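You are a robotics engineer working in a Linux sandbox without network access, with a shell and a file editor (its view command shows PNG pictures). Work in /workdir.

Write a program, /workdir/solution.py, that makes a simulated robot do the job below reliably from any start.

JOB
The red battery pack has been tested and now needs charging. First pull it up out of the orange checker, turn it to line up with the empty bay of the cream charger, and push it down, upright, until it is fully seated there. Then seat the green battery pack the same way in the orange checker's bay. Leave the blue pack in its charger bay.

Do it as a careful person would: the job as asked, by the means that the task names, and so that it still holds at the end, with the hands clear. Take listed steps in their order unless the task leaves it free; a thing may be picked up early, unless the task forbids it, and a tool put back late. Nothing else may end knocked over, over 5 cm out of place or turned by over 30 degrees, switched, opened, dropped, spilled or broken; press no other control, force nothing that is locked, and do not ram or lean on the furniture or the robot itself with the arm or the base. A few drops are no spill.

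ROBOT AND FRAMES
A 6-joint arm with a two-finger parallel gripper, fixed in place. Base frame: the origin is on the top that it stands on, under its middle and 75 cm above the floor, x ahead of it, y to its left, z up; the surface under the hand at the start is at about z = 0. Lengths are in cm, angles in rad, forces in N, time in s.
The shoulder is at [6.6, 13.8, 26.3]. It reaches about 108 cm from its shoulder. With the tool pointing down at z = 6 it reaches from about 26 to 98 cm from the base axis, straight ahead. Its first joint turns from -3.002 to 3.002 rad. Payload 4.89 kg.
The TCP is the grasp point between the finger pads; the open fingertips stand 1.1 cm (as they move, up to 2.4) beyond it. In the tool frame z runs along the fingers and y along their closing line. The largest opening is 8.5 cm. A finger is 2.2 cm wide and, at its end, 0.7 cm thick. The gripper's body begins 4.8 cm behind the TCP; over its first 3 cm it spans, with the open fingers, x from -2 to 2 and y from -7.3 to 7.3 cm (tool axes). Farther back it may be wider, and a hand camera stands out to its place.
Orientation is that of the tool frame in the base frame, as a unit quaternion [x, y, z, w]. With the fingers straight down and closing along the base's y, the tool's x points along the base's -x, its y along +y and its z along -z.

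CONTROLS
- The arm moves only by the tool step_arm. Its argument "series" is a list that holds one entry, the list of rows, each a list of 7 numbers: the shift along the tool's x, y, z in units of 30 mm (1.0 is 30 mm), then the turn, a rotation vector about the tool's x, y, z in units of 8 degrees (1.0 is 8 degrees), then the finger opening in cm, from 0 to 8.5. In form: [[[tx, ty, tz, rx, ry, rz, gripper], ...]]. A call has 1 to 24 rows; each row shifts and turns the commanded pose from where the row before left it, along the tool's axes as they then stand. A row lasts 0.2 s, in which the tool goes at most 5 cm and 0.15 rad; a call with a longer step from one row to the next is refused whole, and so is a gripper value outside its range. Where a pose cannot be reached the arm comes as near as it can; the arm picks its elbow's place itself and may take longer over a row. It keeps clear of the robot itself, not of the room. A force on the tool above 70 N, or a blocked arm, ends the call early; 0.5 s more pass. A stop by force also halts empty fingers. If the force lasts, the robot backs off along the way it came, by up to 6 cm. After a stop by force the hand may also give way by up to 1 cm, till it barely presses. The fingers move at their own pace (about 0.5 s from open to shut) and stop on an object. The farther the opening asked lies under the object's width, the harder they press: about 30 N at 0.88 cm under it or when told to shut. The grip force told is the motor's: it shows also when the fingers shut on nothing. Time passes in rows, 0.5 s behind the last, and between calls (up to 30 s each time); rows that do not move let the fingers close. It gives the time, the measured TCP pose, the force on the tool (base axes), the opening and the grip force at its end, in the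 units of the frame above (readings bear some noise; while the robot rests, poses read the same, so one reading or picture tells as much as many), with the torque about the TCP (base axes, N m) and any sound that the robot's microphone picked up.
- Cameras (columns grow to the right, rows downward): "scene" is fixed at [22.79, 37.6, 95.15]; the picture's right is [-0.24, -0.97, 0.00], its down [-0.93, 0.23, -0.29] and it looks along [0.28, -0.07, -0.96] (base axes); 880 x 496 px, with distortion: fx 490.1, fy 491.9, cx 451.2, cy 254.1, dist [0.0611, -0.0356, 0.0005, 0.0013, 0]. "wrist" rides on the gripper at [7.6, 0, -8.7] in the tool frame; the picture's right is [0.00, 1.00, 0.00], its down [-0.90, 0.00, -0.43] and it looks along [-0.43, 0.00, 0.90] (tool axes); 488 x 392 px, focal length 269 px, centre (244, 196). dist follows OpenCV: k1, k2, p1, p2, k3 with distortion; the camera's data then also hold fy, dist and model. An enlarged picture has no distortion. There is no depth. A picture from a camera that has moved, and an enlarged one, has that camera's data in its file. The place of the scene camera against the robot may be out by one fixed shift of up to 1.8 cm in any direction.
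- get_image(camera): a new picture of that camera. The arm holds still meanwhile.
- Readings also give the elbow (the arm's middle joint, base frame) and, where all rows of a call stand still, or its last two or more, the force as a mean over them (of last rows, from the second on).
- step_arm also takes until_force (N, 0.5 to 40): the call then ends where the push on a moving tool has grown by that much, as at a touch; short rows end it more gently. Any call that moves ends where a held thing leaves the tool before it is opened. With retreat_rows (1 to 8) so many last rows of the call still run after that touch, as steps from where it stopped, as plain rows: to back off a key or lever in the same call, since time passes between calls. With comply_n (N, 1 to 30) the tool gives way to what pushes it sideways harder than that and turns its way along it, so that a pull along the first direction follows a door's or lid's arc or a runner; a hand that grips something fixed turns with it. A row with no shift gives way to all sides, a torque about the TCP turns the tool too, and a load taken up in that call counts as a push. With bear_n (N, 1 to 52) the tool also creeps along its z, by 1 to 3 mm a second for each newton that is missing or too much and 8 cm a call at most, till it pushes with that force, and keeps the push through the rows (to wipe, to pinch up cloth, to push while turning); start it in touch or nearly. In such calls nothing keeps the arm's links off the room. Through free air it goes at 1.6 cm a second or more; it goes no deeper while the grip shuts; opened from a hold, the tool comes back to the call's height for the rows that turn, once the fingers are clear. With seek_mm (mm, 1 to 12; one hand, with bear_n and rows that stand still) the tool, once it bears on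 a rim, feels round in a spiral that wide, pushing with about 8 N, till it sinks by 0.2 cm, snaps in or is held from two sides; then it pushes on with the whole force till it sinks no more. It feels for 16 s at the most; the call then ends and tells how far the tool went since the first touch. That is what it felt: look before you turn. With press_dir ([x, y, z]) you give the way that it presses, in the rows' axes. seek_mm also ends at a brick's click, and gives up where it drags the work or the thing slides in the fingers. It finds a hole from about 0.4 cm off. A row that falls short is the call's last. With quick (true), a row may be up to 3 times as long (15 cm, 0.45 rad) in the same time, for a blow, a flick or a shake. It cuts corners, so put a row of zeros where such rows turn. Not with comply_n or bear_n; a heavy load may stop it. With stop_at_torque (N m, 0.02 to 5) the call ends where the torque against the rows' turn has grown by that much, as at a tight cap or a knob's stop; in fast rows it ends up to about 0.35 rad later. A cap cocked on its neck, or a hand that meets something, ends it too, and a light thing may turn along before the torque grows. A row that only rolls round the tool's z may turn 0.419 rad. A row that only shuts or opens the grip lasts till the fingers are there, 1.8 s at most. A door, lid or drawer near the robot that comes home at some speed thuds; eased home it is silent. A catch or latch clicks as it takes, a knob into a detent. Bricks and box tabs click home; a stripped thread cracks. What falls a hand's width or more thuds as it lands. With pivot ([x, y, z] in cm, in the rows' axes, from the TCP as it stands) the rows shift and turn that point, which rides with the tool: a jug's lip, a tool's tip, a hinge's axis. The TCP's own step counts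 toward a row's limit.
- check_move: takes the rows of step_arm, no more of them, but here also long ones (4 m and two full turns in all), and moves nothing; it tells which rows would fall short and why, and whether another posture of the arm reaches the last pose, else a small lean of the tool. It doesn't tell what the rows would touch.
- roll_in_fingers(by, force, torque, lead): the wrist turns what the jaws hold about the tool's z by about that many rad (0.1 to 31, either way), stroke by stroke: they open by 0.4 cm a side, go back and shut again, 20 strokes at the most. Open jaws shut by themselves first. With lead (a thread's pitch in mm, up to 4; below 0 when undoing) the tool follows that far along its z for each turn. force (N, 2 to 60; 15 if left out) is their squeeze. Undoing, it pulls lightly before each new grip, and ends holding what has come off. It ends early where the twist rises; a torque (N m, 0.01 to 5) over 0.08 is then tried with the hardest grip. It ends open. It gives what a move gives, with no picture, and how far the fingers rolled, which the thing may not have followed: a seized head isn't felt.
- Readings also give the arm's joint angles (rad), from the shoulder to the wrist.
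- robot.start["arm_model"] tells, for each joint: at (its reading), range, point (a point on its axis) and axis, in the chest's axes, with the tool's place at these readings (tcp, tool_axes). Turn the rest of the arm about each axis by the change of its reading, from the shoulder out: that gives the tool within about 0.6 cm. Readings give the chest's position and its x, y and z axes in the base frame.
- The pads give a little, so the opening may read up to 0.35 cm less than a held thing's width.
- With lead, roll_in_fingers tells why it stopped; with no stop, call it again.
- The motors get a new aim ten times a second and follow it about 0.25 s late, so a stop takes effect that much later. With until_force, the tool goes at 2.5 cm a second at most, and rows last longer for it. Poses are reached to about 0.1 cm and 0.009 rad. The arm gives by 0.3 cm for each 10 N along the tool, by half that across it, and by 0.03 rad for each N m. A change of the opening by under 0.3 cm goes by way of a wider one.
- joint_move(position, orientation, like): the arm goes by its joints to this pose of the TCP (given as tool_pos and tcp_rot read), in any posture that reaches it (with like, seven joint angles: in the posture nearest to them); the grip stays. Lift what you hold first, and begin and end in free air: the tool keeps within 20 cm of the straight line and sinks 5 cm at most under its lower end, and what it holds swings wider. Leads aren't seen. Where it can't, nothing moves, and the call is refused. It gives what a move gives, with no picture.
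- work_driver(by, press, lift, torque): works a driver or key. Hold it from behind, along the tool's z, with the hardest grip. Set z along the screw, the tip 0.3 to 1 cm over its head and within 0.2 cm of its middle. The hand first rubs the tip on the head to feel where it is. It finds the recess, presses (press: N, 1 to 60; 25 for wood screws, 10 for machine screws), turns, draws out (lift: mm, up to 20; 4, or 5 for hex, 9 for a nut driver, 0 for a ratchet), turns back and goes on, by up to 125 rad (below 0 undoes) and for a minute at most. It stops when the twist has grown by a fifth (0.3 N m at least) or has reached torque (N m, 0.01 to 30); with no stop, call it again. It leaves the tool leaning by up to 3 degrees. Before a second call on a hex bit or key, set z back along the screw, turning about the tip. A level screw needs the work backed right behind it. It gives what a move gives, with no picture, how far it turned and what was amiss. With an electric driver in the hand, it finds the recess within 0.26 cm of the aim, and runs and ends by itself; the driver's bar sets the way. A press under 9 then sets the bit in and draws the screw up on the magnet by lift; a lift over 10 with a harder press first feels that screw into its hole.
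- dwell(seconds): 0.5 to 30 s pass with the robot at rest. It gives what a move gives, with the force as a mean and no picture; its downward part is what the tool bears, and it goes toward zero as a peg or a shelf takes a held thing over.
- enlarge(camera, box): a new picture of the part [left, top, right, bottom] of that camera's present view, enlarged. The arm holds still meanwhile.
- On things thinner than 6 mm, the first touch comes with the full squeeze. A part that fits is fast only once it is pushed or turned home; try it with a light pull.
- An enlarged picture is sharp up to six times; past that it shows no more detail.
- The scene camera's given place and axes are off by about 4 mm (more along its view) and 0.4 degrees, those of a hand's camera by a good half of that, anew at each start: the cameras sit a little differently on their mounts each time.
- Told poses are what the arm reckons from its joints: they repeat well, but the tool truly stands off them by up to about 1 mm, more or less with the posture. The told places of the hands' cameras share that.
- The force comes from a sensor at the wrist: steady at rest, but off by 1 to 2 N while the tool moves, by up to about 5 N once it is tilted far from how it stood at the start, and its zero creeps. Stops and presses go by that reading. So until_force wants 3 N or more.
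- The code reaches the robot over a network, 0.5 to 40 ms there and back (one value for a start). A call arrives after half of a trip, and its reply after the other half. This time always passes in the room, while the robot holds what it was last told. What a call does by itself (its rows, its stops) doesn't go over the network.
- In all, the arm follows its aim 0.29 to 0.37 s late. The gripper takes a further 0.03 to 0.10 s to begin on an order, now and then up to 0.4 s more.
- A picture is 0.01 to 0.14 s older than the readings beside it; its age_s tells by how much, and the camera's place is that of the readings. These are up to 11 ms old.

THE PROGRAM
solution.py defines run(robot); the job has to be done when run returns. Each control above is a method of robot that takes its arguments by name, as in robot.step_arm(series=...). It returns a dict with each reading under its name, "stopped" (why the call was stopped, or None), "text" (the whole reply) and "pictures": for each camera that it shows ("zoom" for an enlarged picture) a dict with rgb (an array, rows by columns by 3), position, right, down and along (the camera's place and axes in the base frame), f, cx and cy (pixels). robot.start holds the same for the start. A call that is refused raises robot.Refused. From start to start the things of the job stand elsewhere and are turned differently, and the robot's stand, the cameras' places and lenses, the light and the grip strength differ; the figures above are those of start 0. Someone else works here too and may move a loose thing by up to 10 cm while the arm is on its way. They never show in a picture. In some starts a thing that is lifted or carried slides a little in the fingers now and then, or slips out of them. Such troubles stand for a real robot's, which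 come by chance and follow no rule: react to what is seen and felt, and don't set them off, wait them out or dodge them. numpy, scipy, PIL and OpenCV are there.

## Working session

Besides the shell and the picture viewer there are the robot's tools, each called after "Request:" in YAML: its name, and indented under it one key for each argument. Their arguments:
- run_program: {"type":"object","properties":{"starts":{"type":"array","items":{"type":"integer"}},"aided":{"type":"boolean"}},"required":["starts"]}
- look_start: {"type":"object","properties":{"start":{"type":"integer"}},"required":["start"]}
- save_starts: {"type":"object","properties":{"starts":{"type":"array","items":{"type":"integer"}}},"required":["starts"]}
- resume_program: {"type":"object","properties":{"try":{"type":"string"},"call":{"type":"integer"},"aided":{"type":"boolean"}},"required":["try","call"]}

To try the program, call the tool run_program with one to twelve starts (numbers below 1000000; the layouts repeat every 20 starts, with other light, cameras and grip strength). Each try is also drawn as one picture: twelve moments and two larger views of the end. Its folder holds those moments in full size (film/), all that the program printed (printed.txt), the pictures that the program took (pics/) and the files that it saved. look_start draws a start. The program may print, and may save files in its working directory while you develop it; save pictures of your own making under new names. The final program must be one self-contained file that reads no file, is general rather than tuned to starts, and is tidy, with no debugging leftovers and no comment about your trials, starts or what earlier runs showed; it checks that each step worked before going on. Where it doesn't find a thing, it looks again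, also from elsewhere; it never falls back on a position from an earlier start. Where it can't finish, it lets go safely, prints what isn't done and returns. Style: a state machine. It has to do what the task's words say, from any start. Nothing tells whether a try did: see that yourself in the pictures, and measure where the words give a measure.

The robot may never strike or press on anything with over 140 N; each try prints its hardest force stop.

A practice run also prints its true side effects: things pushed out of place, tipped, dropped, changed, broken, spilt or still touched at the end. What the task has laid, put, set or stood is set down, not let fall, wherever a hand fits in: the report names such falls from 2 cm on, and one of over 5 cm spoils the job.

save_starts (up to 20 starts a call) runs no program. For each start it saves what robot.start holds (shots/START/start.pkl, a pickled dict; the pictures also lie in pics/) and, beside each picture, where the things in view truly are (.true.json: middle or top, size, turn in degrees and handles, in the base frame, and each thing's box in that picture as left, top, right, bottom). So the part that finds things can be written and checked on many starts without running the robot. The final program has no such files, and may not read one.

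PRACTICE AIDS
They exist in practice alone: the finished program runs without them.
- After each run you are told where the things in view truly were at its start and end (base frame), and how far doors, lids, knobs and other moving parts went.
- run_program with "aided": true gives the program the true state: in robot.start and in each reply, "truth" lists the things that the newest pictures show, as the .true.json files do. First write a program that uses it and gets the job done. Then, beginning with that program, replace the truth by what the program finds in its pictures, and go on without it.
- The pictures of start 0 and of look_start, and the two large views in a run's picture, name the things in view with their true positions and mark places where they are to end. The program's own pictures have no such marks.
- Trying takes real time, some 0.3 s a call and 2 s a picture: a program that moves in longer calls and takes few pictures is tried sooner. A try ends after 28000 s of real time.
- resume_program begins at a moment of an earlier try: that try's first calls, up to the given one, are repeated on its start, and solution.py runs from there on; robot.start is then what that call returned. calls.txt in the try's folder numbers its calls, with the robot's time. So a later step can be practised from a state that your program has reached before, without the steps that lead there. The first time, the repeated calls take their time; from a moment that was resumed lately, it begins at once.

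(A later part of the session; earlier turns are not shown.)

```bash
cd /workdir; cat dev/parts/1_geometry.py dev/parts/2_vision.py
```

```text
"""Move the red battery pack from the checker to the charger, then seat the green one in the checker.

The file goes from geometry over seeing, kinematics and planning to the state machine at its end.
Lengths are in cm, angles in rad; a pose is a 4 x 4 matrix in the base frame unless named otherwise.
"""
from collections import Counter
from copy import copy
from dataclasses import dataclass, field, replace
from enum import Enum, auto
from functools import cache
from itertools import islice, product

import cv2
import numpy as np
from scipy.ndimage import gaussian_filter1d
from scipy.spatial.transform import Rotation

# ------------------------------------------------------------------------------------------------
# Geometry
# ------------------------------------------------------------------------------------------------

X, Y, Z = np.eye(3)
DEG = np.pi / 180
TOOL_DOWN = np.diag([-1.0, 1.0, -1.0])


def turn(rotvec):
    return Rotation.from_rotvec(rotvec).as_matrix()


def rotvec_of(rotation):
    return Rotation.from_matrix(rotation).as_rotvec()


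def pose(position=(0, 0, 0), rotation=None):
    result = np.eye(4)
    result[:3, 3] = position
    if rotation is not None:
        result[:3, :3] = rotation
    return result


def inverse(frame):
    return pose(-frame[:3, :3].T @ frame[:3, 3], frame[:3, :3].T)


def apply(frame, points):
    return np.asarray(points, float) @ frame[:3, :3].T + frame[:3, 3]


def shifted(frame, offset):
    return pose(frame[:3, 3] + offset, frame[:3, :3])


def at_height(frame, height):
    return shifted(frame, (height - frame[2, 3]) * Z)


def unit(vector):
    return vector / max(np.linalg.norm(vector), 1e-9)


def wrap(angle):
    return (angle + np.pi) % (2 * np.pi) - np.pi


def angle_between(a, b):
    return np.arctan2(np.linalg.norm(np.cross(a, b)), a @ b)


def swing(a, b):
    """The rotation vector of the shortest turn that takes direction a to direction b."""
    return unit(np.cross(a, b)) * angle_between(a, b)


def distance(a, b):
    return np.linalg.norm(a[:3, 3] - b[:3, 3])


def twist(a, b):
    return np.linalg.norm(rotvec_of(a[:3, :3].T @ b[:3, :3]))


def between(a, b, share):
    move = inverse(a) @ b
    return a @ pose(share * move[:3, 3], turn(share * rotvec_of(move[:3, :3])))


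def yaw_of(frame):
    return np.arctan2(frame[1, 0], frame[0, 0])


def tilt_of(frame):
    return angle_between(frame[:3, 2], Z)


def nearest_on_segment(points, a, b):
    share = np.clip((points - a) @ (b - a) / max((b - a) @ (b - a), 1e-9), 0, 1)
    return a + np.multiply.outer(share, b - a)


def slab_entry(origin, direction, half):
    """Where rays enter the solid |coordinate| <= half (last axis), or infinity where they miss."""
    rate = 1 / np.where(np.abs(direction) < 1e-6, 1e-6, direction)
    middle, spread = -origin * rate, half * np.abs(rate)
    enter, leave = (middle - spread).max(-1), (middle + spread).min(-1)
    return np.where((enter < leave) & (leave > 0), enter, np.inf)


class Box:
    """A box given by two corners in some frame."""

    def __init__(self, frame, corner, opposite):
        corner, opposite = np.array(corner, float), np.array(opposite, float)
        self.to_local = inverse(frame @ pose((corner + opposite) / 2))
        self.half = np.abs(opposite - corner) / 2

    def depth(self, origin, rays):
        return slab_entry(apply(self.to_local, origin), rays @ self.to_local[:3, :3].T, self.half)

    def gap(self, points):
        outside = np.abs(apply(self.to_local, points)) - self.half
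        return np.linalg.norm(np.maximum(outside, 0), axis=-1).min()


# ------------------------------------------------------------------------------------------------
# The shapes of the things
# ------------------------------------------------------------------------------------------------

# A pack's frame: origin in its middle, x along its width, z up, label and +/- marks on the -y face.
PACK_HALF = np.array([2.0, 1.1, 3.6])
PACK_ROUNDING = 0.72
PACK_BEVEL = 0.08
SLEEVE_SPAN = (-2.7, 3.2)
LABEL_RECT = (-1.2, 1.2, -1.4, 2.6)
PACK_CORNERS = np.array(list(product((-1, 1), repeat=3))) * PACK_HALF

# A device's frame: origin on the bench under its middle, z up, display and +/- marks toward -y.
DECK_HEIGHT = 1.6
RIM_HEIGHT = 3.8
BAY_INNER = np.array([2.25, 1.35])
BAY_OUTER = np.array([2.7, 1.8])
BENCH_RGB = (95, 82, 78)
BRIGHTER = np.ones(3) / np.sqrt(3)
ANY_CHANGE = np.zeros(3)
TINT = {"red": unit(np.array([1.0, -1.0, -0.15])), "green": unit(np.array([-1.0, 1.0, 0.0]))}


def rectangle_edges(rect, height, contrast, trim, spacing=0.25):
    """Edge samples round a level rectangle (x0, x1, y0, y1).

    Each sample holds a point, the edge's direction, the way to the inner side, and the change of
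    colour from the outer to the inner side.
    """
    x0, x1, y0, y1 = rect
    corners = np.array([[x0, y0, height], [x1, y0, height], [x1, y1, height], [x0, y1, height]])
    samples = []
    for a, b in zip(corners, np.roll(corners, -1, axis=0)):
        along, length = unit(b - a), np.linalg.norm(b - a)
        for s in np.linspace(trim, length - trim, round((length - 2 * trim) / spacing) + 1):
            samples.append([a + s * along, along, np.cross(Z, along), contrast])
    return np.array(samples)


def facing_away(edges, eye):
    return edges[((eye - edges[:, 0]) * edges[:, 2]).sum(1) > 0]


@dataclass(eq=False)
class Device:
    """The checker or the charger: a flat body with walled bays, a display and one control."""

    name: str
    rgb: tuple
    half: tuple
    bays: tuple
    control: tuple
    panels: tuple
    frame: np.ndarray = None
    free_bay: int = 0

    def seat(self, bay):
        """The pose of a pack that is fully seated in that bay."""
        return self.frame @ pose([*self.bays[bay], DECK_HEIGHT + PACK_HALF[2]])

    def boxes(self, frame=None, hollow=True):
        """The device as boxes; its bays as four walls each, or else as solid blocks."""
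        frame = self.frame if frame is None else frame
        (hx, hy), (cx, cy) = self.half, self.control
        (ix, iy), (ox, oy) = BAY_INNER, BAY_OUTER
        boxes = [Box(frame, (-hx, -hy, 0), (hx, hy, DECK_HEIGHT)),
                 Box(frame, (cx - 0.9, cy - 0.9, 0), (cx + 0.9, cy + 0.9, 2.6))]
        blocks = [((-ox, -oy, 0), (ox, oy, RIM_HEIGHT))]
        if hollow:
            blocks = [((side * ix, -oy, 0), (side * ox, oy, RIM_HEIGHT)) for side in (-1, 1)]
            blocks += [((-ox, side * iy, 0), (ox, side * oy, RIM_HEIGHT)) for side in (-1, 1)]
        return boxes + [Box(frame @ pose([*bay, 0]), *block) for bay in self.bays for block in blocks]

    def edges(self, eye):
        hx, hy = self.half
        outline = rectangle_edges((-hx, hx, -hy, hy), DECK_HEIGHT - 0.15,
                                  unit(np.subtract(self.rgb, BENCH_RGB)), trim=0.9)
        edges = [facing_away(outline, eye)]
        for rect, rgb, around in self.panels:
            edges.append(rectangle_edges(rect, DECK_HEIGHT + 0.03, unit(np.subtract(rgb, around)),
                                         trim=0.25))
        return np.concatenate(edges)

    def top_view(self, x, y):
        """The colours that the device shows from above at points of its own frame."""
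        def within(x0, x1, y0, y1):
            return (x > x0) & (x < x1) & (y > y0) & (y < y1)

        image = np.full(x.shape + (3,), BENCH_RGB, np.float32)
        image[within(-self.half[0], self.half[0], -self.half[1], self.half[1])] = self.rgb
        for bx, by in self.bays:
            image[(np.abs(x - bx) < BAY_INNER[0]) & (np.abs(y - by) < BAY_INNER[1])] *= 0.55
        for rect, rgb, _ in self.panels:
            image[within(*rect)] = rgb
        image[np.hypot(x - self.control[0], y - self.control[1]) < 0.85] = 65
        return image


def new_checker():
    orange, bezel = (180, 98, 58), (55, 55, 60)
    return Device("checker", orange, half=(3.4, 4.8), bays=((0, 2.6),), control=(0, -3.4),
                  panels=(((-2.55, 2.55, -1.9, 0.3), bezel, orange),
                          ((-2.31, 2.31, -1.66, 0.06), (150, 160, 148), bezel)))


def new_charger():
    cream = (170, 165, 152)
    return Device("charger", cream, half=(6.2, 4.3), bays=((-3, 2.1), (3, 2.1)), control=(3.7, -1.9),
                  panels=(((-5.0, 2.0, -3.1, -1.1), (12, 18, 14), cream),
                          ((3.2, 5.4, -2.65, -1.15), (65, 65, 72), cream)))


def pack_edges(eye, colour):
    """Edge samples of the pack's outline, sleeve and label as seen from a point of its frame."""
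    tint, core = TINT[colour], PACK_HALF[:2] - PACK_ROUNDING
    rim = []
    for angle in np.arange(0, 360, 15) * DEG:
        normal = np.array([np.cos(angle), np.sin(angle), 0]).round(9)
        spans = [[np.sign(n) * c] if n else np.linspace(-c, c, 10)
                 for n, c in zip(normal, core)]
        rim += [(np.array([x, y, 0]) + PACK_ROUNDING * normal, normal) for x, y in product(*spans)]

    samples = []
    for (point, normal), (end, border) in product(rim, zip((-1, 1), SLEEVE_SPAN)):
        along = np.cross(Z, normal)
        facing = normal @ unit(eye - point - border * Z)
        if facing > 0.15:
            samples.append([point + border * Z, along, -end * Z, tint])
        shoulder = point + end * (PACK_HALF[2] - PACK_BEVEL) * Z
        bevel_shows = (normal + end * Z) @ (eye - shoulder) > 0
        if bevel_shows != (facing > 0):
            samples.append([shoulder, along, -normal, ANY_CHANGE])
        elif bevel_shows != (end * eye[2] > PACK_HALF[2]):
            samples.append([shoulder + PACK_BEVEL * (end * Z - normal), along, -normal, ANY_CHANGE])

    for signs, side in product(product((-1, 1), repeat=2), (-1, 1)):
        centre = np.append(core * signs, 0)
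        dx, dy = (eye - centre)[:2]
        if np.hypot(dx, dy) > PACK_ROUNDING:
            angle = np.arctan2(dy, dx) + side * np.arccos(PACK_ROUNDING / np.hypot(dx, dy))
            normal = np.array([np.cos(angle), np.sin(angle), 0])
            if (normal[:2] * signs >= 0).all():
                samples += [[centre + PACK_ROUNDING * normal + z * Z, Z, -normal, tint]
                            for z in np.linspace(SLEEVE_SPAN[0] + 0.2, SLEEVE_SPAN[1] - 0.2, 20)]

    if unit(eye + PACK_HALF[1] * Y)[1] < -0.2:
        label = rectangle_edges(LABEL_RECT, PACK_HALF[1], BRIGHTER, trim=0.3, spacing=0.35)
        label[:, :3] = label[:, :3] @ turn(X * np.pi / 2).T
        samples += list(label)
    return np.array(samples)


def pack_box(frame):
    return Box(frame, -PACK_HALF, PACK_HALF)


def lowest_point(pack):
    """The height of the lowest point of a pack at that pose."""
    core = PACK_HALF - [PACK_ROUNDING, PACK_ROUNDING, 0]
    return pack[2, 3] - np.abs(pack[2, :3]) @ core - PACK_ROUNDING * np.hypot(*pack[2, :2])


def squared_by_pads(pack):
    """A pack's pose in the tool frame once the shutting pads have centred and squared it."""
    across = max(np.vstack([pack[:3, :3].T, -pack[:3, :3].T]), key=lambda axis: axis[1])
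    return pose(pack[:3, 3] * [1, 0, 1], turn(swing(across, Y)) @ pack[:3, :3])


def tip_reach(opening):
    """How far the fingertips stand beyond the TCP; they swing forward as they shut."""
    return np.sqrt(5.7 ** 2 - (opening / 2 - 0.55) ** 2) - 3.27


def hand_blocks(opening):
    """The hand as pairs of box corners in the tool frame."""
    y, tip = opening / 2, tip_reach(opening)
    blocks = [((-2.0, -7.3, -9), (2.0, 7.3, -5.1))]
    for side in (-1, 1):
        blocks += [((-1.1, side * y, tip - 1.8), (1.1, side * (y + 0.8), tip)),
                   ((-1.2, side * y, tip - 3.9), (1.2, side * (y + 1.9), tip - 1.8)),
                   ((-2.0, side * min(y, 1.3), -5.1), (2.0, side * (y + 3.8), tip - 4.6)),
                   ((-2.0, side * y, tip - 4.6), (2.0, side * (y + 2.4), tip - 3.9))]
    return blocks


@cache
def hand_points(opening):
    """Points that fill the fingers, the hand, its camera and its flange, in the tool frame."""
    bulk = [((-2.8, -7.8, -9), (2.8, 7.8, -4.6)), ((-4.8, -4.8, -18), (4.8, 4.8, -7.5)),
            ((4.5, -2.8, -13), (10.8, 2.8, -7.0))]
    points = []
    for blocks, spacing in ((hand_blocks(opening)[1:], 1.1), (bulk, 2.2)):
        for block in blocks:
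            points += product(*[np.linspace(a, b, int(np.ceil(abs(b - a) / spacing)) + 1)
                                for a, b in zip(*block)])
    return np.array(points)


# ------------------------------------------------------------------------------------------------
# Seeing
# ------------------------------------------------------------------------------------------------

# How far a pose may be off along and about x, y and z; zero holds it fixed in that way.
ON_BENCH = np.array([3.0, 3.0, 0.0, 0.0, 0.0, 1.0])
ANY_WAY = np.array([3.0, 3.0, 3.0, 1.0, 1.0, 1.0])
MOUNT_PLAY = np.array([0.3, 0.3, 0.4, 0.006, 0.006, 0.006])
EDGE_NOISE = 0.1
LEAST_PACK_AREA = 1.0


@dataclass
class Calibration:
    """What has been learnt about a camera: where it sits against its told pose, and its cast."""

    mount: np.ndarray = field(default_factory=pose)
    gains: np.ndarray = field(default_factory=lambda: np.ones(3))


def ramp(value, zero, one):
    return np.clip((value - zero) / (one - zero), 0, 1)


class View:
    """A picture as from a pinhole camera, with the boxes of the hand that stand in its way."""

    def __init__(self, picture, calibration, hand=()):
        self.f, self.centre = picture["f"], np.array([picture["cx"], picture["cy"]]) - 0.5
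        self.raw = np.ascontiguousarray(picture["rgb"])
        if picture.get("dist") is not None:
            ideal = np.array([[self.f, 0, self.centre[0]], [0, self.f, self.centre[1]], [0, 0, 1]])
            lens = ideal.copy()
            lens[1, 1] = picture.get("fy", self.f)
            self.raw = cv2.undistort(self.raw, lens, np.array(picture["dist"], float), None, ideal)
        self.rgb = (self.raw * calibration.gains).astype(np.float32)
        self.size = np.array(self.rgb.shape[1::-1])
        axes = np.column_stack([picture["right"], picture["down"], picture["along"]])
        self.told = pose(picture["position"], turn(rotvec_of(axes)))
        self.calibration, self.hand = calibration, list(hand)

    @property
    def camera(self):
        return self.told @ self.calibration.mount

    @property
    def eye(self):
        return self.camera[:3, 3]

    def project(self, points):
        local = apply(inverse(self.camera), points)
        return self.centre + self.f * local[..., :2] / np.maximum(local[..., 2:], 0.1)

    def rays(self, pixels):
        flat = (np.asarray(pixels) - self.centre) / self.f
        local = np.concatenate([flat, np.ones_like(flat[..., :1])], axis=-1)
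        return local / np.linalg.norm(local, axis=-1, keepdims=True) @ self.camera[:3, :3].T

    def at_level(self, pixel, height):
        ray = self.rays(pixel)
        return self.eye + ray * (height - self.eye[2]) / min(ray[2], -0.05)

    def free_depth(self, rays, boxes):
        depths = [box.depth(self.eye, rays) for box in self.hand + list(boxes)]
< truncated lines 388-410 >
... -1, 0)
        light = (r + g + b) / 3
        sleeve = {
            "red": lambda: ramp(r - g, 0.33, 0.5) * ramp((g - b) - 0.2 * (r - g), 0.14, 0.04),
            "green": lambda: (ramp(g - r, 0.04, 0.14) * ramp(g - b, 0.0, 0.08)
                              * ramp(light, 3.35, 3.55) * ramp(light - 2 * (g - r), 4.7, 4.5)),
            "blue": lambda: ramp(b - r, 0.25, 0.4),
        }[colour]()
        label = ramp(light, 4.75, 5.05) * ramp(np.abs(r - b), 0.3, 0.18)
        cap = ramp(np.abs(r - b + 0.02), 0.17, 0.07) * ramp(light, 5.0, 4.6)
        return sleeve, label, cap


def find_edges(view, edges, frame, reach):
    """Seek each edge sample up to reach (cm) across its direction.

    Gives the pixels found, the directions searched along and how marked each find is (0 to 1).
    """
    points = apply(frame, edges[:, 0])
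    pixels = view.project(points)
    along, inward = (view.project(points + 0.01 * edges[:, k] @ frame[:3, :3].T) - pixels
                     for k in (1, 2))
    along /= np.linalg.norm(along, axis=1, keepdims=True) + 1e-12
    across = along[:, ::-1] * [-1, 1]
    across *= np.where((across * inward).sum(1, keepdims=True) < 0, -1, 1)

    span = max(reach * view.f / np.linalg.norm(frame[:3, 3] - view.eye), 2.0)
    offsets = np.arange(-span - 2, span + 2.01, 0.5)
    lines = pixels[:, None] + offsets[None, :, None] * across[:, None]
    profiles = np.mean([view.colours_at(lines + s * along[:, None]) for s in range(-2, 3)], axis=0)
    slopes = 2 * gaussian_filter1d(profiles, 2.0, axis=1, order=1, mode="nearest")
    contrast = edges[:, 3]
    strength = np.where(contrast.any(1, keepdims=True), np.einsum("nkc,nc->nk", slopes, contrast),
                        np.linalg.norm(slopes, axis=2) / 2)
    before, here, after = strength[:, :-2], strength[:, 1:-1], strength[:, 2:]
    peaks = np.where((here > before) & (here >= after), np.maximum(here, 0), 0)
    best = np.arange(len(edges)), (peaks * np.exp(-(offsets[1:-1] / span) ** 2)).argmax(1)
    bend = np.minimum(before[best] - 2 * here[best] + after[best], -1e-6)
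    offset = offsets[1:-1][best[1]] + np.clip((before[best] - after[best]) / bend / 4, -0.5, 0.5)
    return pixels + offset[:, None] * across, across, ramp(peaks[best], 0.7, 2.0)


def fit_edges(views, edges_from, guess, play, boxes_at, pivot=None, calibration=None,
              reaches=(0.7, 0.4, 0.2, 0.12, 0.12)):
    """Move a model till its edges lie on those in the views; with a calibration, its mount too.

    The model moves within its play along the axes of the pivot and about them. Gives its pose and
    the share of its visible edges that the pictures confirm.
    """
    pivot = pose(guess[:3, 3]) if pivot is None else pivot
    play, values = np.r_[play, MOUNT_PLAY if calibration else np.zeros(6)], np.zeros(12)
    if calibration:
        values[6:] = np.r_[calibration.mount[:3, 3], rotvec_of(calibration.mount[:3, :3])]
    free = np.flatnonzero(play)

    def placed(trial):
        if calibration:
            calibration.mount = pose(trial[6:9], turn(trial[9:]))
        return pivot @ pose(trial[:3], turn(trial[3:6])) @ inverse(pivot) @ guess

    def misses(trial):
        frame = placed(trial)
        return np.concatenate([((view.project(apply(frame, points)) - pixels) * across).sum(1)
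                               for view, points, pixels, across, _ in finds]) * pixel_size

    for reach in reaches:
        frame, finds = placed(values), []
        for view in views:
            edges = edges_from(apply(inverse(frame), view.eye))
            edges = edges[view.shows(apply(frame, edges[:, 0]), boxes_at(frame))]
            if len(edges) >= 15:
                finds.append((view, edges[:, 0], *find_edges(view, edges, frame, reach)))
        if not finds:
            return frame, 0.0
        marked = np.concatenate([find[-1] for find in finds])
        pixel_size = np.concatenate([np.full(len(points), distance(frame, view.camera) / view.f)
                                     for view, points, *_ in finds])
        for _ in range(4):
            miss = misses(values)
            slopes = np.array([misses(values + 1e-4 * np.eye(12)[k]) - miss for k in free]) / 1e-4
            weighted = slopes * marked / (1 + (4 * miss / reach) ** 2) / EDGE_NOISE ** 2
            prior = 1 / play[free] ** 2
            values[free] -= np.linalg.solve(weighted @ slopes.T + np.diag(prior),
                                            weighted @ miss + prior * values[free])
    return placed(values), np.mean((marked > 0.3) & (np.abs(misses(values)) < 0.04 + 0.8 * pixel_size))


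def fit_device(views, device, frame, others=(), calibration=None):
    return fit_edges(views, device.edges, frame, ON_BENCH,
                     lambda trial: device.boxes(trial) + list(others), calibration=calibration)


def match_device(view, device, centre, radius, cell=0.4):
    """Where, near a point, the picture is most like the device's top."""
    image, points = view.from_above(centre, radius + 10, DECK_HEIGHT, cell)
    image[~view.shows(points)] = BENCH_RGB
    image = cv2.GaussianBlur(image, (0, 0), 0.7)
    half = int((np.hypot(*device.half) + 0.5) / cell)
    x, y = np.meshgrid(*[np.arange(-half, half + 1) * cell] * 2)
    best = (None, -1.0)
    for yaw in np.arange(0, 360, 6) * DEG:
        c, s = np.cos(yaw), np.sin(yaw)
        template = cv2.GaussianBlur(device.top_view(c * x + s * y, c * y - s * x), (0, 0), 0.7)
        _, likeness, _, (column, row) = cv2.minMaxLoc(
            cv2.matchTemplate(image, template, cv2.TM_CCOEFF_NORMED))
        if likeness > best[1]:
            best = (pose(points[row + half, column + half] * [1, 1, 0], turn(yaw * Z)), likeness)
    return best[0]


class PackPatch:
    """A grid of rays through a part of a view, to judge which poses of a pack explain its colours."""

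    SLABS = np.array([X, Y, Z, unit(X + Y), unit(X - Y)], np.float32)
    HALF = np.array([*PACK_HALF, 1.9, 1.9], np.float32)

    def __init__(self, view, colour, centre, radius, boxes, count=34):
        size = radius * view.f / np.linalg.norm(centre - view.eye)
        grid = np.stack(np.meshgrid(*[np.linspace(-size, size, count)] * 2), axis=-1).reshape(-1, 2)
        grid = grid[np.linalg.norm(grid, axis=1) <= size] @ turn(0.4 * Z)[:2, :2]
        pixels = np.rint(view.project(centre) + grid).astype(int)
        pixels = pixels[((pixels >= 0) & (pixels < view.size)).all(1)]
        sleeve, label, cap = (m[pixels[:, 1], pixels[:, 0]] for m in view.likeness(colour))
        self.eye, self.rays = view.eye, view.rays(pixels).astype(np.float32)
        self.free_depth = view.free_depth(self.rays, boxes) + 0.3
        # Grey or white counts for nothing where the hand or another known thing would explain it.
        most = np.where(np.isinf(self.free_depth), 1.0, 0.0)
        self.gains = (2 * sleeve - 1 + 0.3 * cap * (1 - sleeve) * most,
                      np.minimum(label - 0.25 - 0.9 * sleeve, most),
                      np.minimum(0.7 * cap * (1 - sleeve) - 0.35 - 0.65 * sleeve, most))
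        self.cell_area = (2 * radius / (count - 1)) ** 2

    def score(self, positions, rotations):
        """For each pose, the area (cm2) that agrees with a pack there, less that which doesn't."""
        eyes = np.einsum("ni,nij->nj", self.eye - positions, rotations).astype(np.float32)[:, None]
        rays = self.rays @ rotations.astype(np.float32)
        depth = slab_entry(eyes @ self.SLABS.T, rays @ self.SLABS.T, self.HALF)
        hit = depth < self.free_depth
        x, y, z = np.moveaxis(eyes + np.where(hit, depth, 0)[..., None] * rays, -1, 0)
        on_cap = (z < SLEEVE_SPAN[0]) | (z > SLEEVE_SPAN[1])
        on_label = (y < 0) & (np.abs(x) < LABEL_RECT[1]) & (z > LABEL_RECT[2]) & (z < LABEL_RECT[3])
        gains = np.where(on_cap, self.gains[2], np.where(on_label, self.gains[1], self.gains[0]))
        return (gains * hit).sum(1) * self.cell_area


def score_poses(patches, frames):
    frames = np.asarray(frames)
    return np.concatenate([
        np.mean([patch.score(part[:, :3, 3], part[:, :3, :3]) for patch in patches], axis=0)
        for part in np.array_split(frames, len(frames) // 100 + 1)])


def best_poses(patches, guesses, play, keep=6):
    """Improve the best of some guessed pack poses by a shrinking random search; best first."""
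    random, seeds, results = np.random.default_rng(0), [], []
    for guess in np.array(guesses)[np.argsort(-score_poses(patches, guesses))[:20 * keep]]:
        if len(seeds) < keep and all(twist(guess, s) > 0.5 or distance(guess, s) > 1.5 for s in seeds):
            seeds.append(guess)
    for frame in seeds:
        for scale in np.geomspace(0.17, 0.025, 2 * np.count_nonzero(play)):
            changes = random.normal(size=(40, 6)) * play * scale
            changes[0] = 0
            trials = np.repeat(frame[None], len(changes), axis=0)
            trials[:, :3, 3] += changes[:, :3]
            trials[:, :3, :3] = turn(changes[:, 3:]) @ frame[:3, :3]
            scores = score_poses(patches, trials)
            frame = trials[scores.argmax()]
        results.append((frame, scores.max()))
    return sorted(results, key=lambda result: -result[1])


def colour_spots(view, colour):
    """The middles of the patches of a pack's colour that are of a size to be one, largest first."""
    mask = (view.likeness(colour)[0] > 0.5).astype(np.uint8)
    mask = cv2.morphologyEx(mask, cv2.MORPH_OPEN, np.ones((2, 2), np.uint8))
    mask = cv2.morphologyEx(mask, cv2.MORPH_CLOSE, np.ones((5, 5), np.uint8))
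    _, _, stats, middles = cv2.connectedComponentsWithStats(mask)
    spots = []
    for pixels, middle in zip(stats[1:, cv2.CC_STAT_AREA], middles[1:]):
        area = pixels * (np.linalg.norm(view.at_level(middle, 2.5) - view.eye) / view.f) ** 2
        if pixels >= 12 and 0.8 < area < 50:
            spots.append((area, middle))
    return [middle for _, middle in sorted(spots, key=lambda spot: -spot[0])]


# The ways in which a pack can rest on a level surface: upright, on each of its sides, on its head.
RESTS = ([np.eye(3)] + [turn(Y * np.pi / 2) @ turn(k * Z * np.pi / 2) for k in range(4)]
         + [turn(Y * np.pi)])
YAWS = [turn(yaw * DEG * Z) for yaw in range(0, 360, 20)]


def spot_packs(view, colour, boxes, wanted):
    """Rough poses and scores of what looks like that pack at rest in one view, best first."""
    found = []
    for spot in [s for s in colour_spots(view, colour) if wanted(view.at_level(s, 2.5))][:5]:
        patch = PackPatch(view, colour, view.at_level(spot, 2.5), 6.0, boxes)
        guesses = [pose(view.at_level(spot, level + np.abs(rest[2]) @ PACK_HALF), yaw @ rest)
                   for level, rest, yaw in product((0, DECK_HEIGHT, RIM_HEIGHT), RESTS[:5], YAWS)]
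        found.append(best_poses([patch], guesses, ON_BENCH)[0])
    return sorted(found, key=lambda result: -result[1])


def fit_pack(views, colour, guesses, play, boxes, keep=6):
    """The pack's pose from guesses near it, by colours and then by edges, and the edges' support."""
    centre = np.mean([guess[:3, 3] for guess in guesses], axis=0)
    patches = [PackPatch(view, colour, centre, 6.0, boxes) for view in views]
    rough = best_poses(patches, guesses, play, keep)
    if rough[0][1] < LEAST_PACK_AREA:
        return rough[0][0], 0.0
    patches = [PackPatch(view, colour, centre, 6.0, boxes, count=110) for view in views]
    fits = [fit_edges(views, lambda eye: pack_edges(eye, colour), frame, play, lambda _: boxes,
                      reaches=(0.35, 0.25, 0.15, 0.12))
            for frame, score in rough if score > 0.7 * rough[0][1]]
    return max(fits, key=lambda fit: score_poses(patches, [fit[0]])[0] * (1 + fit[1]))


def fit_held_pack(view, colour, expected, pads, side_play, boxes):
    """The pose of a pack in the fingers, where it may have slid and turned about the closing line."""
    def edges_from(eye):
        # The edges that run along the pads can't be told from the pads' own.
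        edges = pack_edges(eye, colour)
        return edges[np.abs(edges[:, 1] @ expected[:3, :3].T @ closing) > 0.6]

    closing = pads[:3, 1]
    length = max(expected[:3, 2], 0.5 * expected[:3, 0], key=lambda a: np.linalg.norm(np.cross(a, closing)))
    side = unit(np.cross(closing, length))
    pivot = pose(pads[:3, 3], np.column_stack([side, closing, np.cross(side, closing)]))
    moves = np.array(list(product({0, *np.round([-side_play, side_play], 1)} if side_play > 0.2 else {0},
                                  np.arange(-4.6, 1.1, 0.2), np.arange(-28, 29, 4) * DEG)))
    guesses = [pivot @ pose([x, 0, z], turn(pitch * Y)) @ inverse(pivot) @ expected
               for x, z, pitch in moves]
    patch = PackPatch(view, colour, expected[:3, 3], 5.0, boxes, count=50)
    scores = score_poses([patch], guesses) - np.abs(moves) @ [0.3, 0.02, 1.0]
    if scores.max() < LEAST_PACK_AREA:
        return expected, 0.0
    return fit_edges([view], edges_from, guesses[scores.argmax()], [side_play, 0, 1.0, 0, 0.1, 0],
                     lambda _: boxes, pivot, reaches=(0.3, 0.2, 0.12))


def fit_loose_pack(views, colour, rough, boxes):
    """The pose of a pack that may lie or lean in any way, from views from different sides."""
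    slopes = [turn(Y * slope * DEG) for slope in (-30, 0, 30)]
    turns = [yaw @ slope @ rest for yaw, slope, rest in product(YAWS, slopes, RESTS)]
    guesses = [pose(rough[:3, 3], rotation) for rotation in turns]
    return fit_pack(views, colour, guesses + [rough], ANY_WAY, boxes, keep=12)


def crossing(views, points):
    """The point nearest to the lines of sight from each view through its own guess of that point."""
    rays = [unit(point - view.eye) for view, point in zip(views, points)]
    weights = [1.01 * np.eye(3) - np.outer(ray, ray) for ray in rays]
    return np.linalg.solve(sum(weights), sum(w @ point for w, point in zip(weights, points)))


def settled(pack):
    """The pose made exactly level and set on the bench or a deck, if it is nearly so."""
    up = max(np.vstack([pack[:3, :3].T, -pack[:3, :3].T]), key=lambda axis: axis[2])
    level = pose(pack[:3, 3], turn(swing(up, Z)) @ pack[:3, :3])
    for height in (0, DECK_HEIGHT):
        if angle_between(up, Z) < 5 * DEG and abs(lowest_point(level) - height) < 0.4:
            return shifted(level, (height - lowest_point(level)) * Z)
    return pack


def is_bare(view, point, boxes, radius=4.0):
    """Whether the bench round a point is plain wood; None if the view doesn't show all of it."""
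    image, points = view.from_above(point, radius, 0.0, 0.25)
    disc = np.linalg.norm(points[..., :2] - point[:2], axis=-1) < radius
    if not view.shows(points[::4, ::4][disc[::4, ::4]], boxes).all():
        return None
    logs = np.log(cv2.GaussianBlur(image, (0, 0), 1.0) + 12)[disc]
    light, warmth = logs.mean(1), logs[:, 0] - logs[:, 2]
    return bool(np.abs(light - np.median(light)).max() < 0.4 and 0.02 < np.median(warmth) < 0.4)
```

```bash
cd /workdir; sed -n 62,95p dev/parts/2_vision.py; cat dev/parts/3_arm.py dev/parts/4_plan.py
```

```text
        return self.eye + ray * (height - self.eye[2]) / min(ray[2], -0.05)

    def free_depth(self, rays, boxes):
        depths = [box.depth(self.eye, rays) for box in self.hand + list(boxes)]
        return np.min(depths, axis=0) if depths else np.full(rays.shape[:-1], np.inf)

    def shows(self, points, boxes=()):
        pixels, offsets = self.project(points), points - self.eye
        ranges = np.linalg.norm(offsets, axis=-1)
        in_picture = ((pixels > 3) & (pixels < self.size - 4)).all(-1)
        return in_picture & (self.free_depth(offsets / ranges[..., None], boxes) > ranges - 0.4)

    def colours_at(self, pixels):
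        pixels = pixels.astype(np.float32)
        return cv2.remap(self.rgb, pixels[..., 0], pixels[..., 1], cv2.INTER_LINEAR,
                         borderMode=cv2.BORDER_REPLICATE)

    def from_above(self, centre, radius, height, cell):
        """The picture laid onto a level plane: its colours and the points that they belong to."""
        steps = np.arange(-radius, radius, cell)
        x, y = np.meshgrid(centre[0] + steps, centre[1] + steps)
        points = np.stack([x, y, np.full_like(x, height)], axis=-1)
        return self.colours_at(self.project(points)), points

    def likeness(self, colour):
        """Maps from 0 to 1 of how much each pixel looks like a pack's sleeve, label and cap."""
        r, g, b = np.moveaxis(np.log(cv2.GaussianBlur(self.rgb, (0, 0), 1.0) + 12), -1, 0)
        light = (r + g + b) / 3
        sleeve = {
            "red": lambda: ramp(r - g, 0.33, 0.5) * ramp((g - b) - 0.2 * (r - g), 0.14, 0.04),
            "green": lambda: (ramp(g - r, 0.04, 0.14) * ramp(g - b, 0.0, 0.08)
                              * ramp(light, 3.35, 3.55) * ramp(light - 2 * (g - r), 4.7, 4.5)),
            "blue": lambda: ramp(b - r, 0.25, 0.4),
        }[colour]()

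# ------------------------------------------------------------------------------------------------
# The arm
# ------------------------------------------------------------------------------------------------

ROW_SHIFT, ROW_TURN, ROW_TIME, ROWS_PER_CALL = 3.0, 8 * DEG, 0.2, 24
FULL_OPENING = 8.5
TRAVEL_SPEED, CARRY_SPEED, FEEL_SPEED, CREEP_SPEED = 18.0, 8.0, 2.5, 1.25
TURN_PER_ROW = 0.13


class Stuck(Exception):
    """The job can't go on."""


class Kinematics:
    """The arm's posture for a tool pose, in closed form, from the arm's own description."""

    def __init__(self, start):
        model = start["arm_model"]
        chest = np.array(start["chest position"])
        points, axes = np.array(model["point"]) + chest, np.array(model["axis"])
        in_plane = np.eye(3) - np.outer(axes[1], axes[1])
        wrist = points[5] + (points[6] - points[5]) @ axes[5] * axes[5]
        self.shoulder = points[0]
        self.tool_length = np.linalg.norm(model["tcp"] + chest - wrist)
        self.wrist_length = np.linalg.norm(wrist - points[5])
        self.side_offset = (wrist - self.shoulder) @ axes[1]
        self.span = sum(np.linalg.norm(in_plane @ (points[b] - points[a])) for a, b in ((1, 3), (3, 4)))
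        self.swing_limit, self.roll_limit = model["range"][0][1], model["range"][6][1]

    def posture(self, tool, slack=1.0):
        """The last joint's angle and the middles of the wrist's housings; None if out of reach."""
        forward = tool[:3, 2]
        wrist = tool[:3, 3] - self.tool_length * forward
        dx, dy, _ = wrist - self.shoulder
        if np.hypot(dx, dy) < 1.5 * self.side_offset:
            return None
        azimuth = np.arctan2(dy, dx) - np.arcsin(self.side_offset / np.hypot(dx, dy))
        normal = np.array([-np.sin(azimuth), np.cos(azimuth), 0])
        link = unit(np.cross(normal, forward))
        knuckle = wrist + self.wrist_length * link
        forearm_end = knuckle - self.side_offset * normal
        roll = np.arctan2(-link @ tool[:3, 1], link @ tool[:3, 0])
        if (np.linalg.norm(forearm_end - self.shoulder) > self.span - 1.2 * slack
                or abs(roll) > self.roll_limit - 0.15 * slack
                or abs(wrap(azimuth)) > self.swing_limit - 0.05 * slack
                or abs(normal @ forward) > 0.96 - 0.03 * slack):
            return None
        return roll, np.array([wrist, knuckle, forearm_end])

    def azimuth(self, point):
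        return np.arctan2(point[1] - self.shoulder[1], point[0] - self.shoulder[0])

    def pointing_down(self, position, heading):
        """A tool pose that points down there, leaning outward only as far as the reach demands."""
        across = turn(self.azimuth(position) * Z) @ -Y
        for lean in range(0, 50, 5):
            tool = pose(position, turn(across * lean * DEG) @ turn(heading * Z) @ TOOL_DOWN)
            if self.posture(tool):
                return tool
        return None


class Arm:
    """Moves the tool through poses, works the fingers and takes pictures."""

    def __init__(self, robot):
        self.robot, self.reading = robot, robot.start
        self.opening = FULL_OPENING
        self.calibrations = {"scene": Calibration(), "wrist": Calibration()}
        self.start_views = {name: View(robot.start["pictures"][name], calibration)
                            for name, calibration in self.calibrations.items()}
        self.camera_in_tool = inverse(self.tool) @ self.start_views["wrist"].told

    @property
    def tool(self):
        return pose(self.reading["tool_pos"], Rotation.from_quat(self.reading["tcp_rot"]).as_matrix())

    @property
    def width(self):
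        return self.reading["gripper_width"]

    @property
    def force(self):
        return np.array(self.reading["ft_force"])

    def step(self, moves, **options):
        rows = [[*map(float, move), float(self.opening)] for move in moves]
        self.reading = self.robot.step_arm(series=[rows], **options)
        return not self.reading["stopped"]

    def set_opening(self, opening):
        self.opening = min(opening, FULL_OPENING)
        self.step(np.zeros((3, 6)))

    def follow(self, path, speed, until_force=None):
        """Go through the poses in turn. True if the tool got to the last one without a stop."""
        options = {"until_force": until_force} if until_force else {}
        stride, ahead = speed * ROW_TIME, list(path)
        while ahead:
            moves, here = [], self.tool
            while ahead and len(moves) < ROWS_PER_CALL - 1:
                there, budget = here, 1.0
                while ahead and budget > 0:
                    need = max(distance(there, ahead[0]) / stride, twist(there, ahead[0]) / TURN_PER_ROW)
                    there = ahead.pop(0) if need <= budget else between(there, ahead[0], budget / need)
                    budget -= need
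                move = inverse(here) @ there
                moves.append([*move[:3, 3] / ROW_SHIFT, *rotvec_of(move[:3, :3]) / ROW_TURN])
                here = there
            if not self.step(moves + [np.zeros(6)], **options):
                return False
            if distance(self.tool, here) > 1.0 or twist(self.tool, here) > 0.1:
                return False
        return True

    def view_from(self, tool):
        """What the wrist camera would have in its sight at that tool pose (its pixels aside)."""
        view = copy(self.start_views["wrist"])
        view.told = tool @ self.camera_in_tool
        view.hand = [Box(tool, *block) for block in hand_blocks(min(self.width, FULL_OPENING))]
        return view

    def look(self, camera="wrist"):
        picture = self.robot.get_image(camera=camera)["pictures"][camera]
        return View(picture, self.calibrations[camera], self.view_from(self.tool).hand)

    def look_closely(self, points, margin=18):
        """An enlarged wrist picture of the part of the view that holds these points."""
        view = self.view_from(self.tool)
        pixels = view.project(points)
        low = np.clip(pixels.min(0) - margin, 0, view.size - 60)
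        high = np.clip(pixels.max(0) + margin, low + 60, view.size)
        reply = self.robot.enlarge(camera="wrist", box=[int(value) for value in (*low, *high)])
        return View(reply["pictures"]["zoom"], view.calibration, view.hand)


# ------------------------------------------------------------------------------------------------
# Planning
# ------------------------------------------------------------------------------------------------

CARRY_HEIGHT = RIM_HEIGHT + 1.2  # of a carried pack's lowest point
HOVER_HEIGHT = 13.0  # of the TCP, so that the fingertips pass over any standing pack
PAD_DEPTH = 1.2  # from the fingertips to the point of the pads that is put on the pack
HAND_ROOM, WRIST_ROOM = 19.0, 14.5  # how far these may stand out over the work area


@dataclass
class Grasp:
    """A way to hold a pack: the tool's pose in the pack's frame, and the fingers' openings."""

    tool: np.ndarray
    width: float
    opening: float
    cost: float

    @property
    def slant(self):
        """The angle between the fingers and the way from the pack's head to its foot."""
        return angle_between(self.tool[:3, 2], -Z)


@dataclass
class Plan:
    grasp: Grasp
    goal: np.ndarray
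    into_bay: bool


def at_carry_height(pack):
    return shifted(pack, max(CARRY_HEIGHT - lowest_point(pack), 0) * Z)


def hovering(tool):
    return at_height(tool, max(HOVER_HEIGHT, tool[2, 3] + 4))


def heading_and_lean(tool):
    """A tool orientation as a turn about the vertical and a lean that rides with that turn."""
    lean = swing(-Z, tool[:3, 2])
    heading = yaw_of(turn(-lean) @ tool[:3, :3] @ TOOL_DOWN)
    return heading, turn(-heading * Z) @ lean


def grasps_of(pack):
    """The ways to take a pack at that pose from above, the plainest first."""
    grasps, floor = [], lowest_point(pack)
    rises = (0, 1.0) if pack[2, 3] - floor > 1.7 and tilt_of(pack) > 0.5 else (0,)
    for axis, sign in product((1, 0, 2), (1, -1)):
        closing, width = sign * pack[:3, axis], 2 * PACK_HALF[axis]
        if abs(closing[2]) > 0.72:
            continue
        down, tip = unit(closing[2] * closing - Z), tip_reach(width)
        stations = (0.0,) if axis == 2 else (1.0, 2.0, 0.0, -1.0, -2.0)
        for lean, (rank, station), rise in product(range(-45, 46, 5), enumerate(stations), rises):
            forward = turn(closing * lean * DEG) @ down
            tool = pose(apply(pack, station * Z) - (tip - PAD_DEPTH) * forward,
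                        np.column_stack([np.cross(closing, forward), closing, forward]))
            tips = apply(tool, list(product((-1.1, 1.1), (-width / 2, width / 2), [tip])))
            tool = shifted(tool, (max(floor + 0.3 - tips[:, 2].min(), 0) + rise) * Z)
            cost = abs(lean) / 15 + rank + rise + 3 * abs(closing[2]) + (0.5, 0, 5)[axis]
            for spare, extra in ((2.6, 0), (1.1, 2)):
                grasps.append(Grasp(inverse(pack) @ tool, width, min(width + spare, FULL_OPENING),
                                    cost + extra))
    return sorted(grasps, key=lambda grasp: grasp.cost)


class Bench:
    """What is known of the things on the bench, and the planning of moves among them."""

    def __init__(self, kinematics):
        self.kinematics = kinematics
        self.checker, self.charger = new_checker(), new_charger()
        self.packs = {}
        self.overviews = []
        self.failed_grasps = []

    @property
    def devices(self):
        return [device for device in (self.checker, self.charger) if device.frame is not None]

    def pack_boxes(self, without=None):
        return [pack_box(frame) for colour, frame in self.packs.items() if colour != without]

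    def boxes(self, without=None, hollow=True):
        return [box for d in self.devices for box in d.boxes(hollow=hollow)] + self.pack_boxes(without)

    def beyond_area(self, points):
        """For each point, the level offset by which it lies outside the work area.

        That is the triangle between the robot and the two devices. Tall things that the cameras
        haven't measured may stand round it, so the hand and the wrist stay near it.
        """
        points = np.atleast_2d(points)[:, :2]
        corners = np.array([self.kinematics.shoulder[:2], self.checker.seat(0)[:2, 3],
                            self.charger.seat(self.charger.free_bay)[:2, 3]])
        sides = list(zip(corners, np.roll(corners, -1, axis=0)))
        offsets = np.array([points - nearest_on_segment(points, a, b) for a, b in sides])
        hands = np.array([np.sign((points - a) @ ((b - a)[::-1] * [-1, 1])) for a, b in sides])
        nearest = offsets[np.linalg.norm(offsets, axis=2).argmin(0), np.arange(len(points))]
        return nearest * (np.abs(hands.sum(0)) < 3)[:, None]

    def overhang(self, points):
        return np.linalg.norm(self.beyond_area(points), axis=1).max()

    def hand_fits(self, tool, grasp, solids):
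        """Whether the hand can come straight down to that pose, and shut or open there."""
        posture = self.kinematics.posture(tool)
        if not posture or not self.kinematics.posture(hovering(tool)) or posture[1][:, 2].min() < 13:
            return False
        hand = apply(tool, np.vstack([hand_points(grasp.opening), hand_points(grasp.width)]))
        own = self.overhang(tool[:3, 3])
        if (hand[:, 2].min() < 0.1 or self.overhang(hand[::3]) > max(HAND_ROOM, own + 9)
                or self.overhang(posture[1]) > max(WRIST_ROOM, own + 2)):
            return False
        low = hand[hand[:, 2] < 10]
        swept = np.vstack([low, low + 1.5 * Z, tool[None, :3, 3]])
        return all(box.gap(swept) > 0.15 and box.gap(posture[1]) > 8 for box in solids)

    def free_spots(self, near, without, count=6):
        """Places of bare bench inside the work area, nearest first and well apart from each other."""
        steps = np.arange(-40, 41, 2.0)
        points = np.array([[near[0] + x, near[1] + y, 0] for x, y in product(steps, steps)])
        ranges = np.linalg.norm((points - self.kinematics.shoulder)[:, :2], axis=1)
        inside = np.linalg.norm(self.beyond_area(points), axis=1) < 4
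        points = points[inside & (ranges > 38) & (ranges < self.kinematics.span + 6)]
        spots, solids = [], self.boxes(without, hollow=False)
        for point in sorted(points, key=lambda point: np.linalg.norm((point - near)[:2])):
            if (len(spots) < count and all(np.linalg.norm(point - spot) > 5 for spot in spots)
                    and all(box.gap(point) > 5 for box in solids)):
                verdicts = (is_bare(view, point, solids) for view in reversed(self.overviews))
                if next((verdict for verdict in verdicts if verdict is not None), False):
                    spots.append(point)
        return spots

    def resting_place(self, pack, grasp, rests, spots, solids):
        """The nearest pose on the bench, in one of these attitudes, that this grasp can leave it in."""
        options = []
        for spot, rest, yaw in product(spots, rests, YAWS):
            goal = pose(spot + np.abs(rest[2]) @ PACK_HALF * Z, yaw @ rest)
            tool = goal @ grasp.tool
            # A lying pack's head points at the robot, since it is taken up from that side next.
            handy = goal[2, 2] > 0.9 or (tool[2, 2] < -0.55 and abs(tool[2, 1]) < 0.1
                                         and goal[:3, 2] @ unit(self.kinematics.shoulder - spot) > 0.6)
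            if handy:
                options.append((distance(pack, goal) + 5 * twist(pack, goal), goal))
        for _, goal in sorted(options, key=lambda option: option[0]):
            if self.hand_fits(goal @ grasp.tool, grasp, solids):
                return goal
        return None

    def plan(self, colour, seat):
        """How to get the pack into the seat; failing that, upright; failing that, to a better place."""
        pack, solids = self.packs[colour], self.boxes(colour, hollow=False)

        def usable(grasp):
            tool = pack @ grasp.tool
            return (all(distance(tool, old) > 0.7 or twist(tool, old) > 0.3 or grasp.opening < opening
                        for old, opening in self.failed_grasps)
                    and self.hand_fits(tool, grasp, solids))

        def wrist_travel(grasp):
            start, end = (self.kinematics.posture(frame @ grasp.tool)[0] for frame in (pack, seat))
            return abs(end - start) + 0.5 * abs(end)

        grasps = grasps_of(pack)
        direct = [g for g in grasps if g.width == 2 * PACK_HALF[1] and g.slant < 32 * DEG
                  and g.tool[2, 3] > 1.5 and usable(g) and self.hand_fits(seat @ g.tool, g, solids)]
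        if direct:
            return Plan(min(direct, key=lambda g: g.cost + 0.5 * wrist_travel(g)), seat, True)

        spots = self.free_spots(pack[:3, 3], colour)
        raising = [g for g in grasps if g.slant < 72 * DEG and g.tool[2, 3] > 0]
        for candidates, rests in ((raising, RESTS[:1]), (grasps, RESTS[1:5])):
            for grasp in islice(filter(usable, candidates), 40):
                goal = self.resting_place(pack, grasp, rests, spots, solids)
                if goal is not None:
                    return Plan(grasp, goal, False)
        return None

    def path_is_clear(self, path, load, solids):
        """Whether the arm can follow the path, with the points of the load off the things."""
        postures = [self.kinematics.posture(tool, slack=0.3) for tool in path[1:]]
        if not all(postures) or np.abs(np.diff([p[0] for p in postures])).max(initial=0) > 1:
            return False
        housings = np.array([p[1] for p in postures])
        if housings[..., 2].min() < 12:
            return False
        points = [apply(tool, load) for tool in path]
        swept = np.vstack(points)
        swept = np.vstack([swept[swept[:, 2] < 11], points[0]])
        return all(box.gap(swept) >= min(0.8, box.gap(points[0]) - 0.1, box.gap(points[-1]) - 0.1)
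                   for box in solids)

    def route(self, start, goal, opening, carried=None, in_hand=None):
        """A clear path of tool poses. A carried pack is kept from over controls and other packs."""
        load, solids = hand_points(opening), self.boxes(carried, hollow=False)
        a, b = start[:3, 3], goal[:3, 3]
        avoided = []
        if carried:
            grid = np.array(list(product((-1, 0, 1), (-1, 1), (-1, -0.5, 0, 0.5, 1)))) * PACK_HALF
            load = np.vstack([load, apply(in_hand, grid)])
            avoided = [apply(device.frame, [*device.control, 0])[:2] for device in self.devices]
            avoided += [frame[:2, 3] for colour, frame in self.packs.items() if colour != carried]

        def detour(via):
            cost = np.linalg.norm(via - a) + np.linalg.norm(b - via)
            for spot, end in product(avoided, (a, b)):
                wanted = min(6.5, np.linalg.norm(a[:2] - spot), np.linalg.norm(b[:2] - spot))
                cost += 4 * max(wanted - np.linalg.norm(nearest_on_segment(spot, end[:2], via[:2]) - spot), 0)
            return cost

        aside = unit(np.cross(b - a, Z))
        vias = sorted((a + share * (b - a) + offset * aside
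                       for offset, share in product((0, -3, 3, -6, 6, -9, 9), (0.5, 0.15, 0.85))), key=detour)
        (heading, lean), (end_heading, end_lean) = heading_and_lean(start), heading_and_lean(goal)
        short = wrap(end_heading - heading)
        spins = (short, short - np.copysign(2 * np.pi, short))
        for rise, via, spin, timing in product((0, 3, 6), vias[:4], spins, TIMINGS):
            count = int(max(detour(via) / 2, abs(spin) / 0.1, np.linalg.norm(end_lean - lean) / 0.1)) + 2
            bend = np.clip(np.linalg.norm(via - a) / (np.linalg.norm(via - a) + np.linalg.norm(b - via) + 1e-9), 0.01, 0.99)
            path = [start]
            for share in np.linspace(0, 1, min(count, 60) if timing == TIMINGS[0] else min(2 * count, 90)):
                moved, turned = (np.interp(share, (0, 0.5, 1), (0, middle, 1)) for middle in timing)
                position = [np.interp(moved, (0, bend, 1), values) for values in zip(a, via, b)]
                rotation = turn((heading + turned * spin) * Z) @ turn(lean + turned * (end_lean - lean))
                path.append(pose(position + rise * Z, rotation @ TOOL_DOWN))
            if self.path_is_clear(path + [goal], load, solids):
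                return path[1:] + [goal]
        return None


# How much of the shift and of the turn is done halfway: both together, turn first, shift first.
TIMINGS = ((0.5, 0.5), (0, 1), (1, 0))
```

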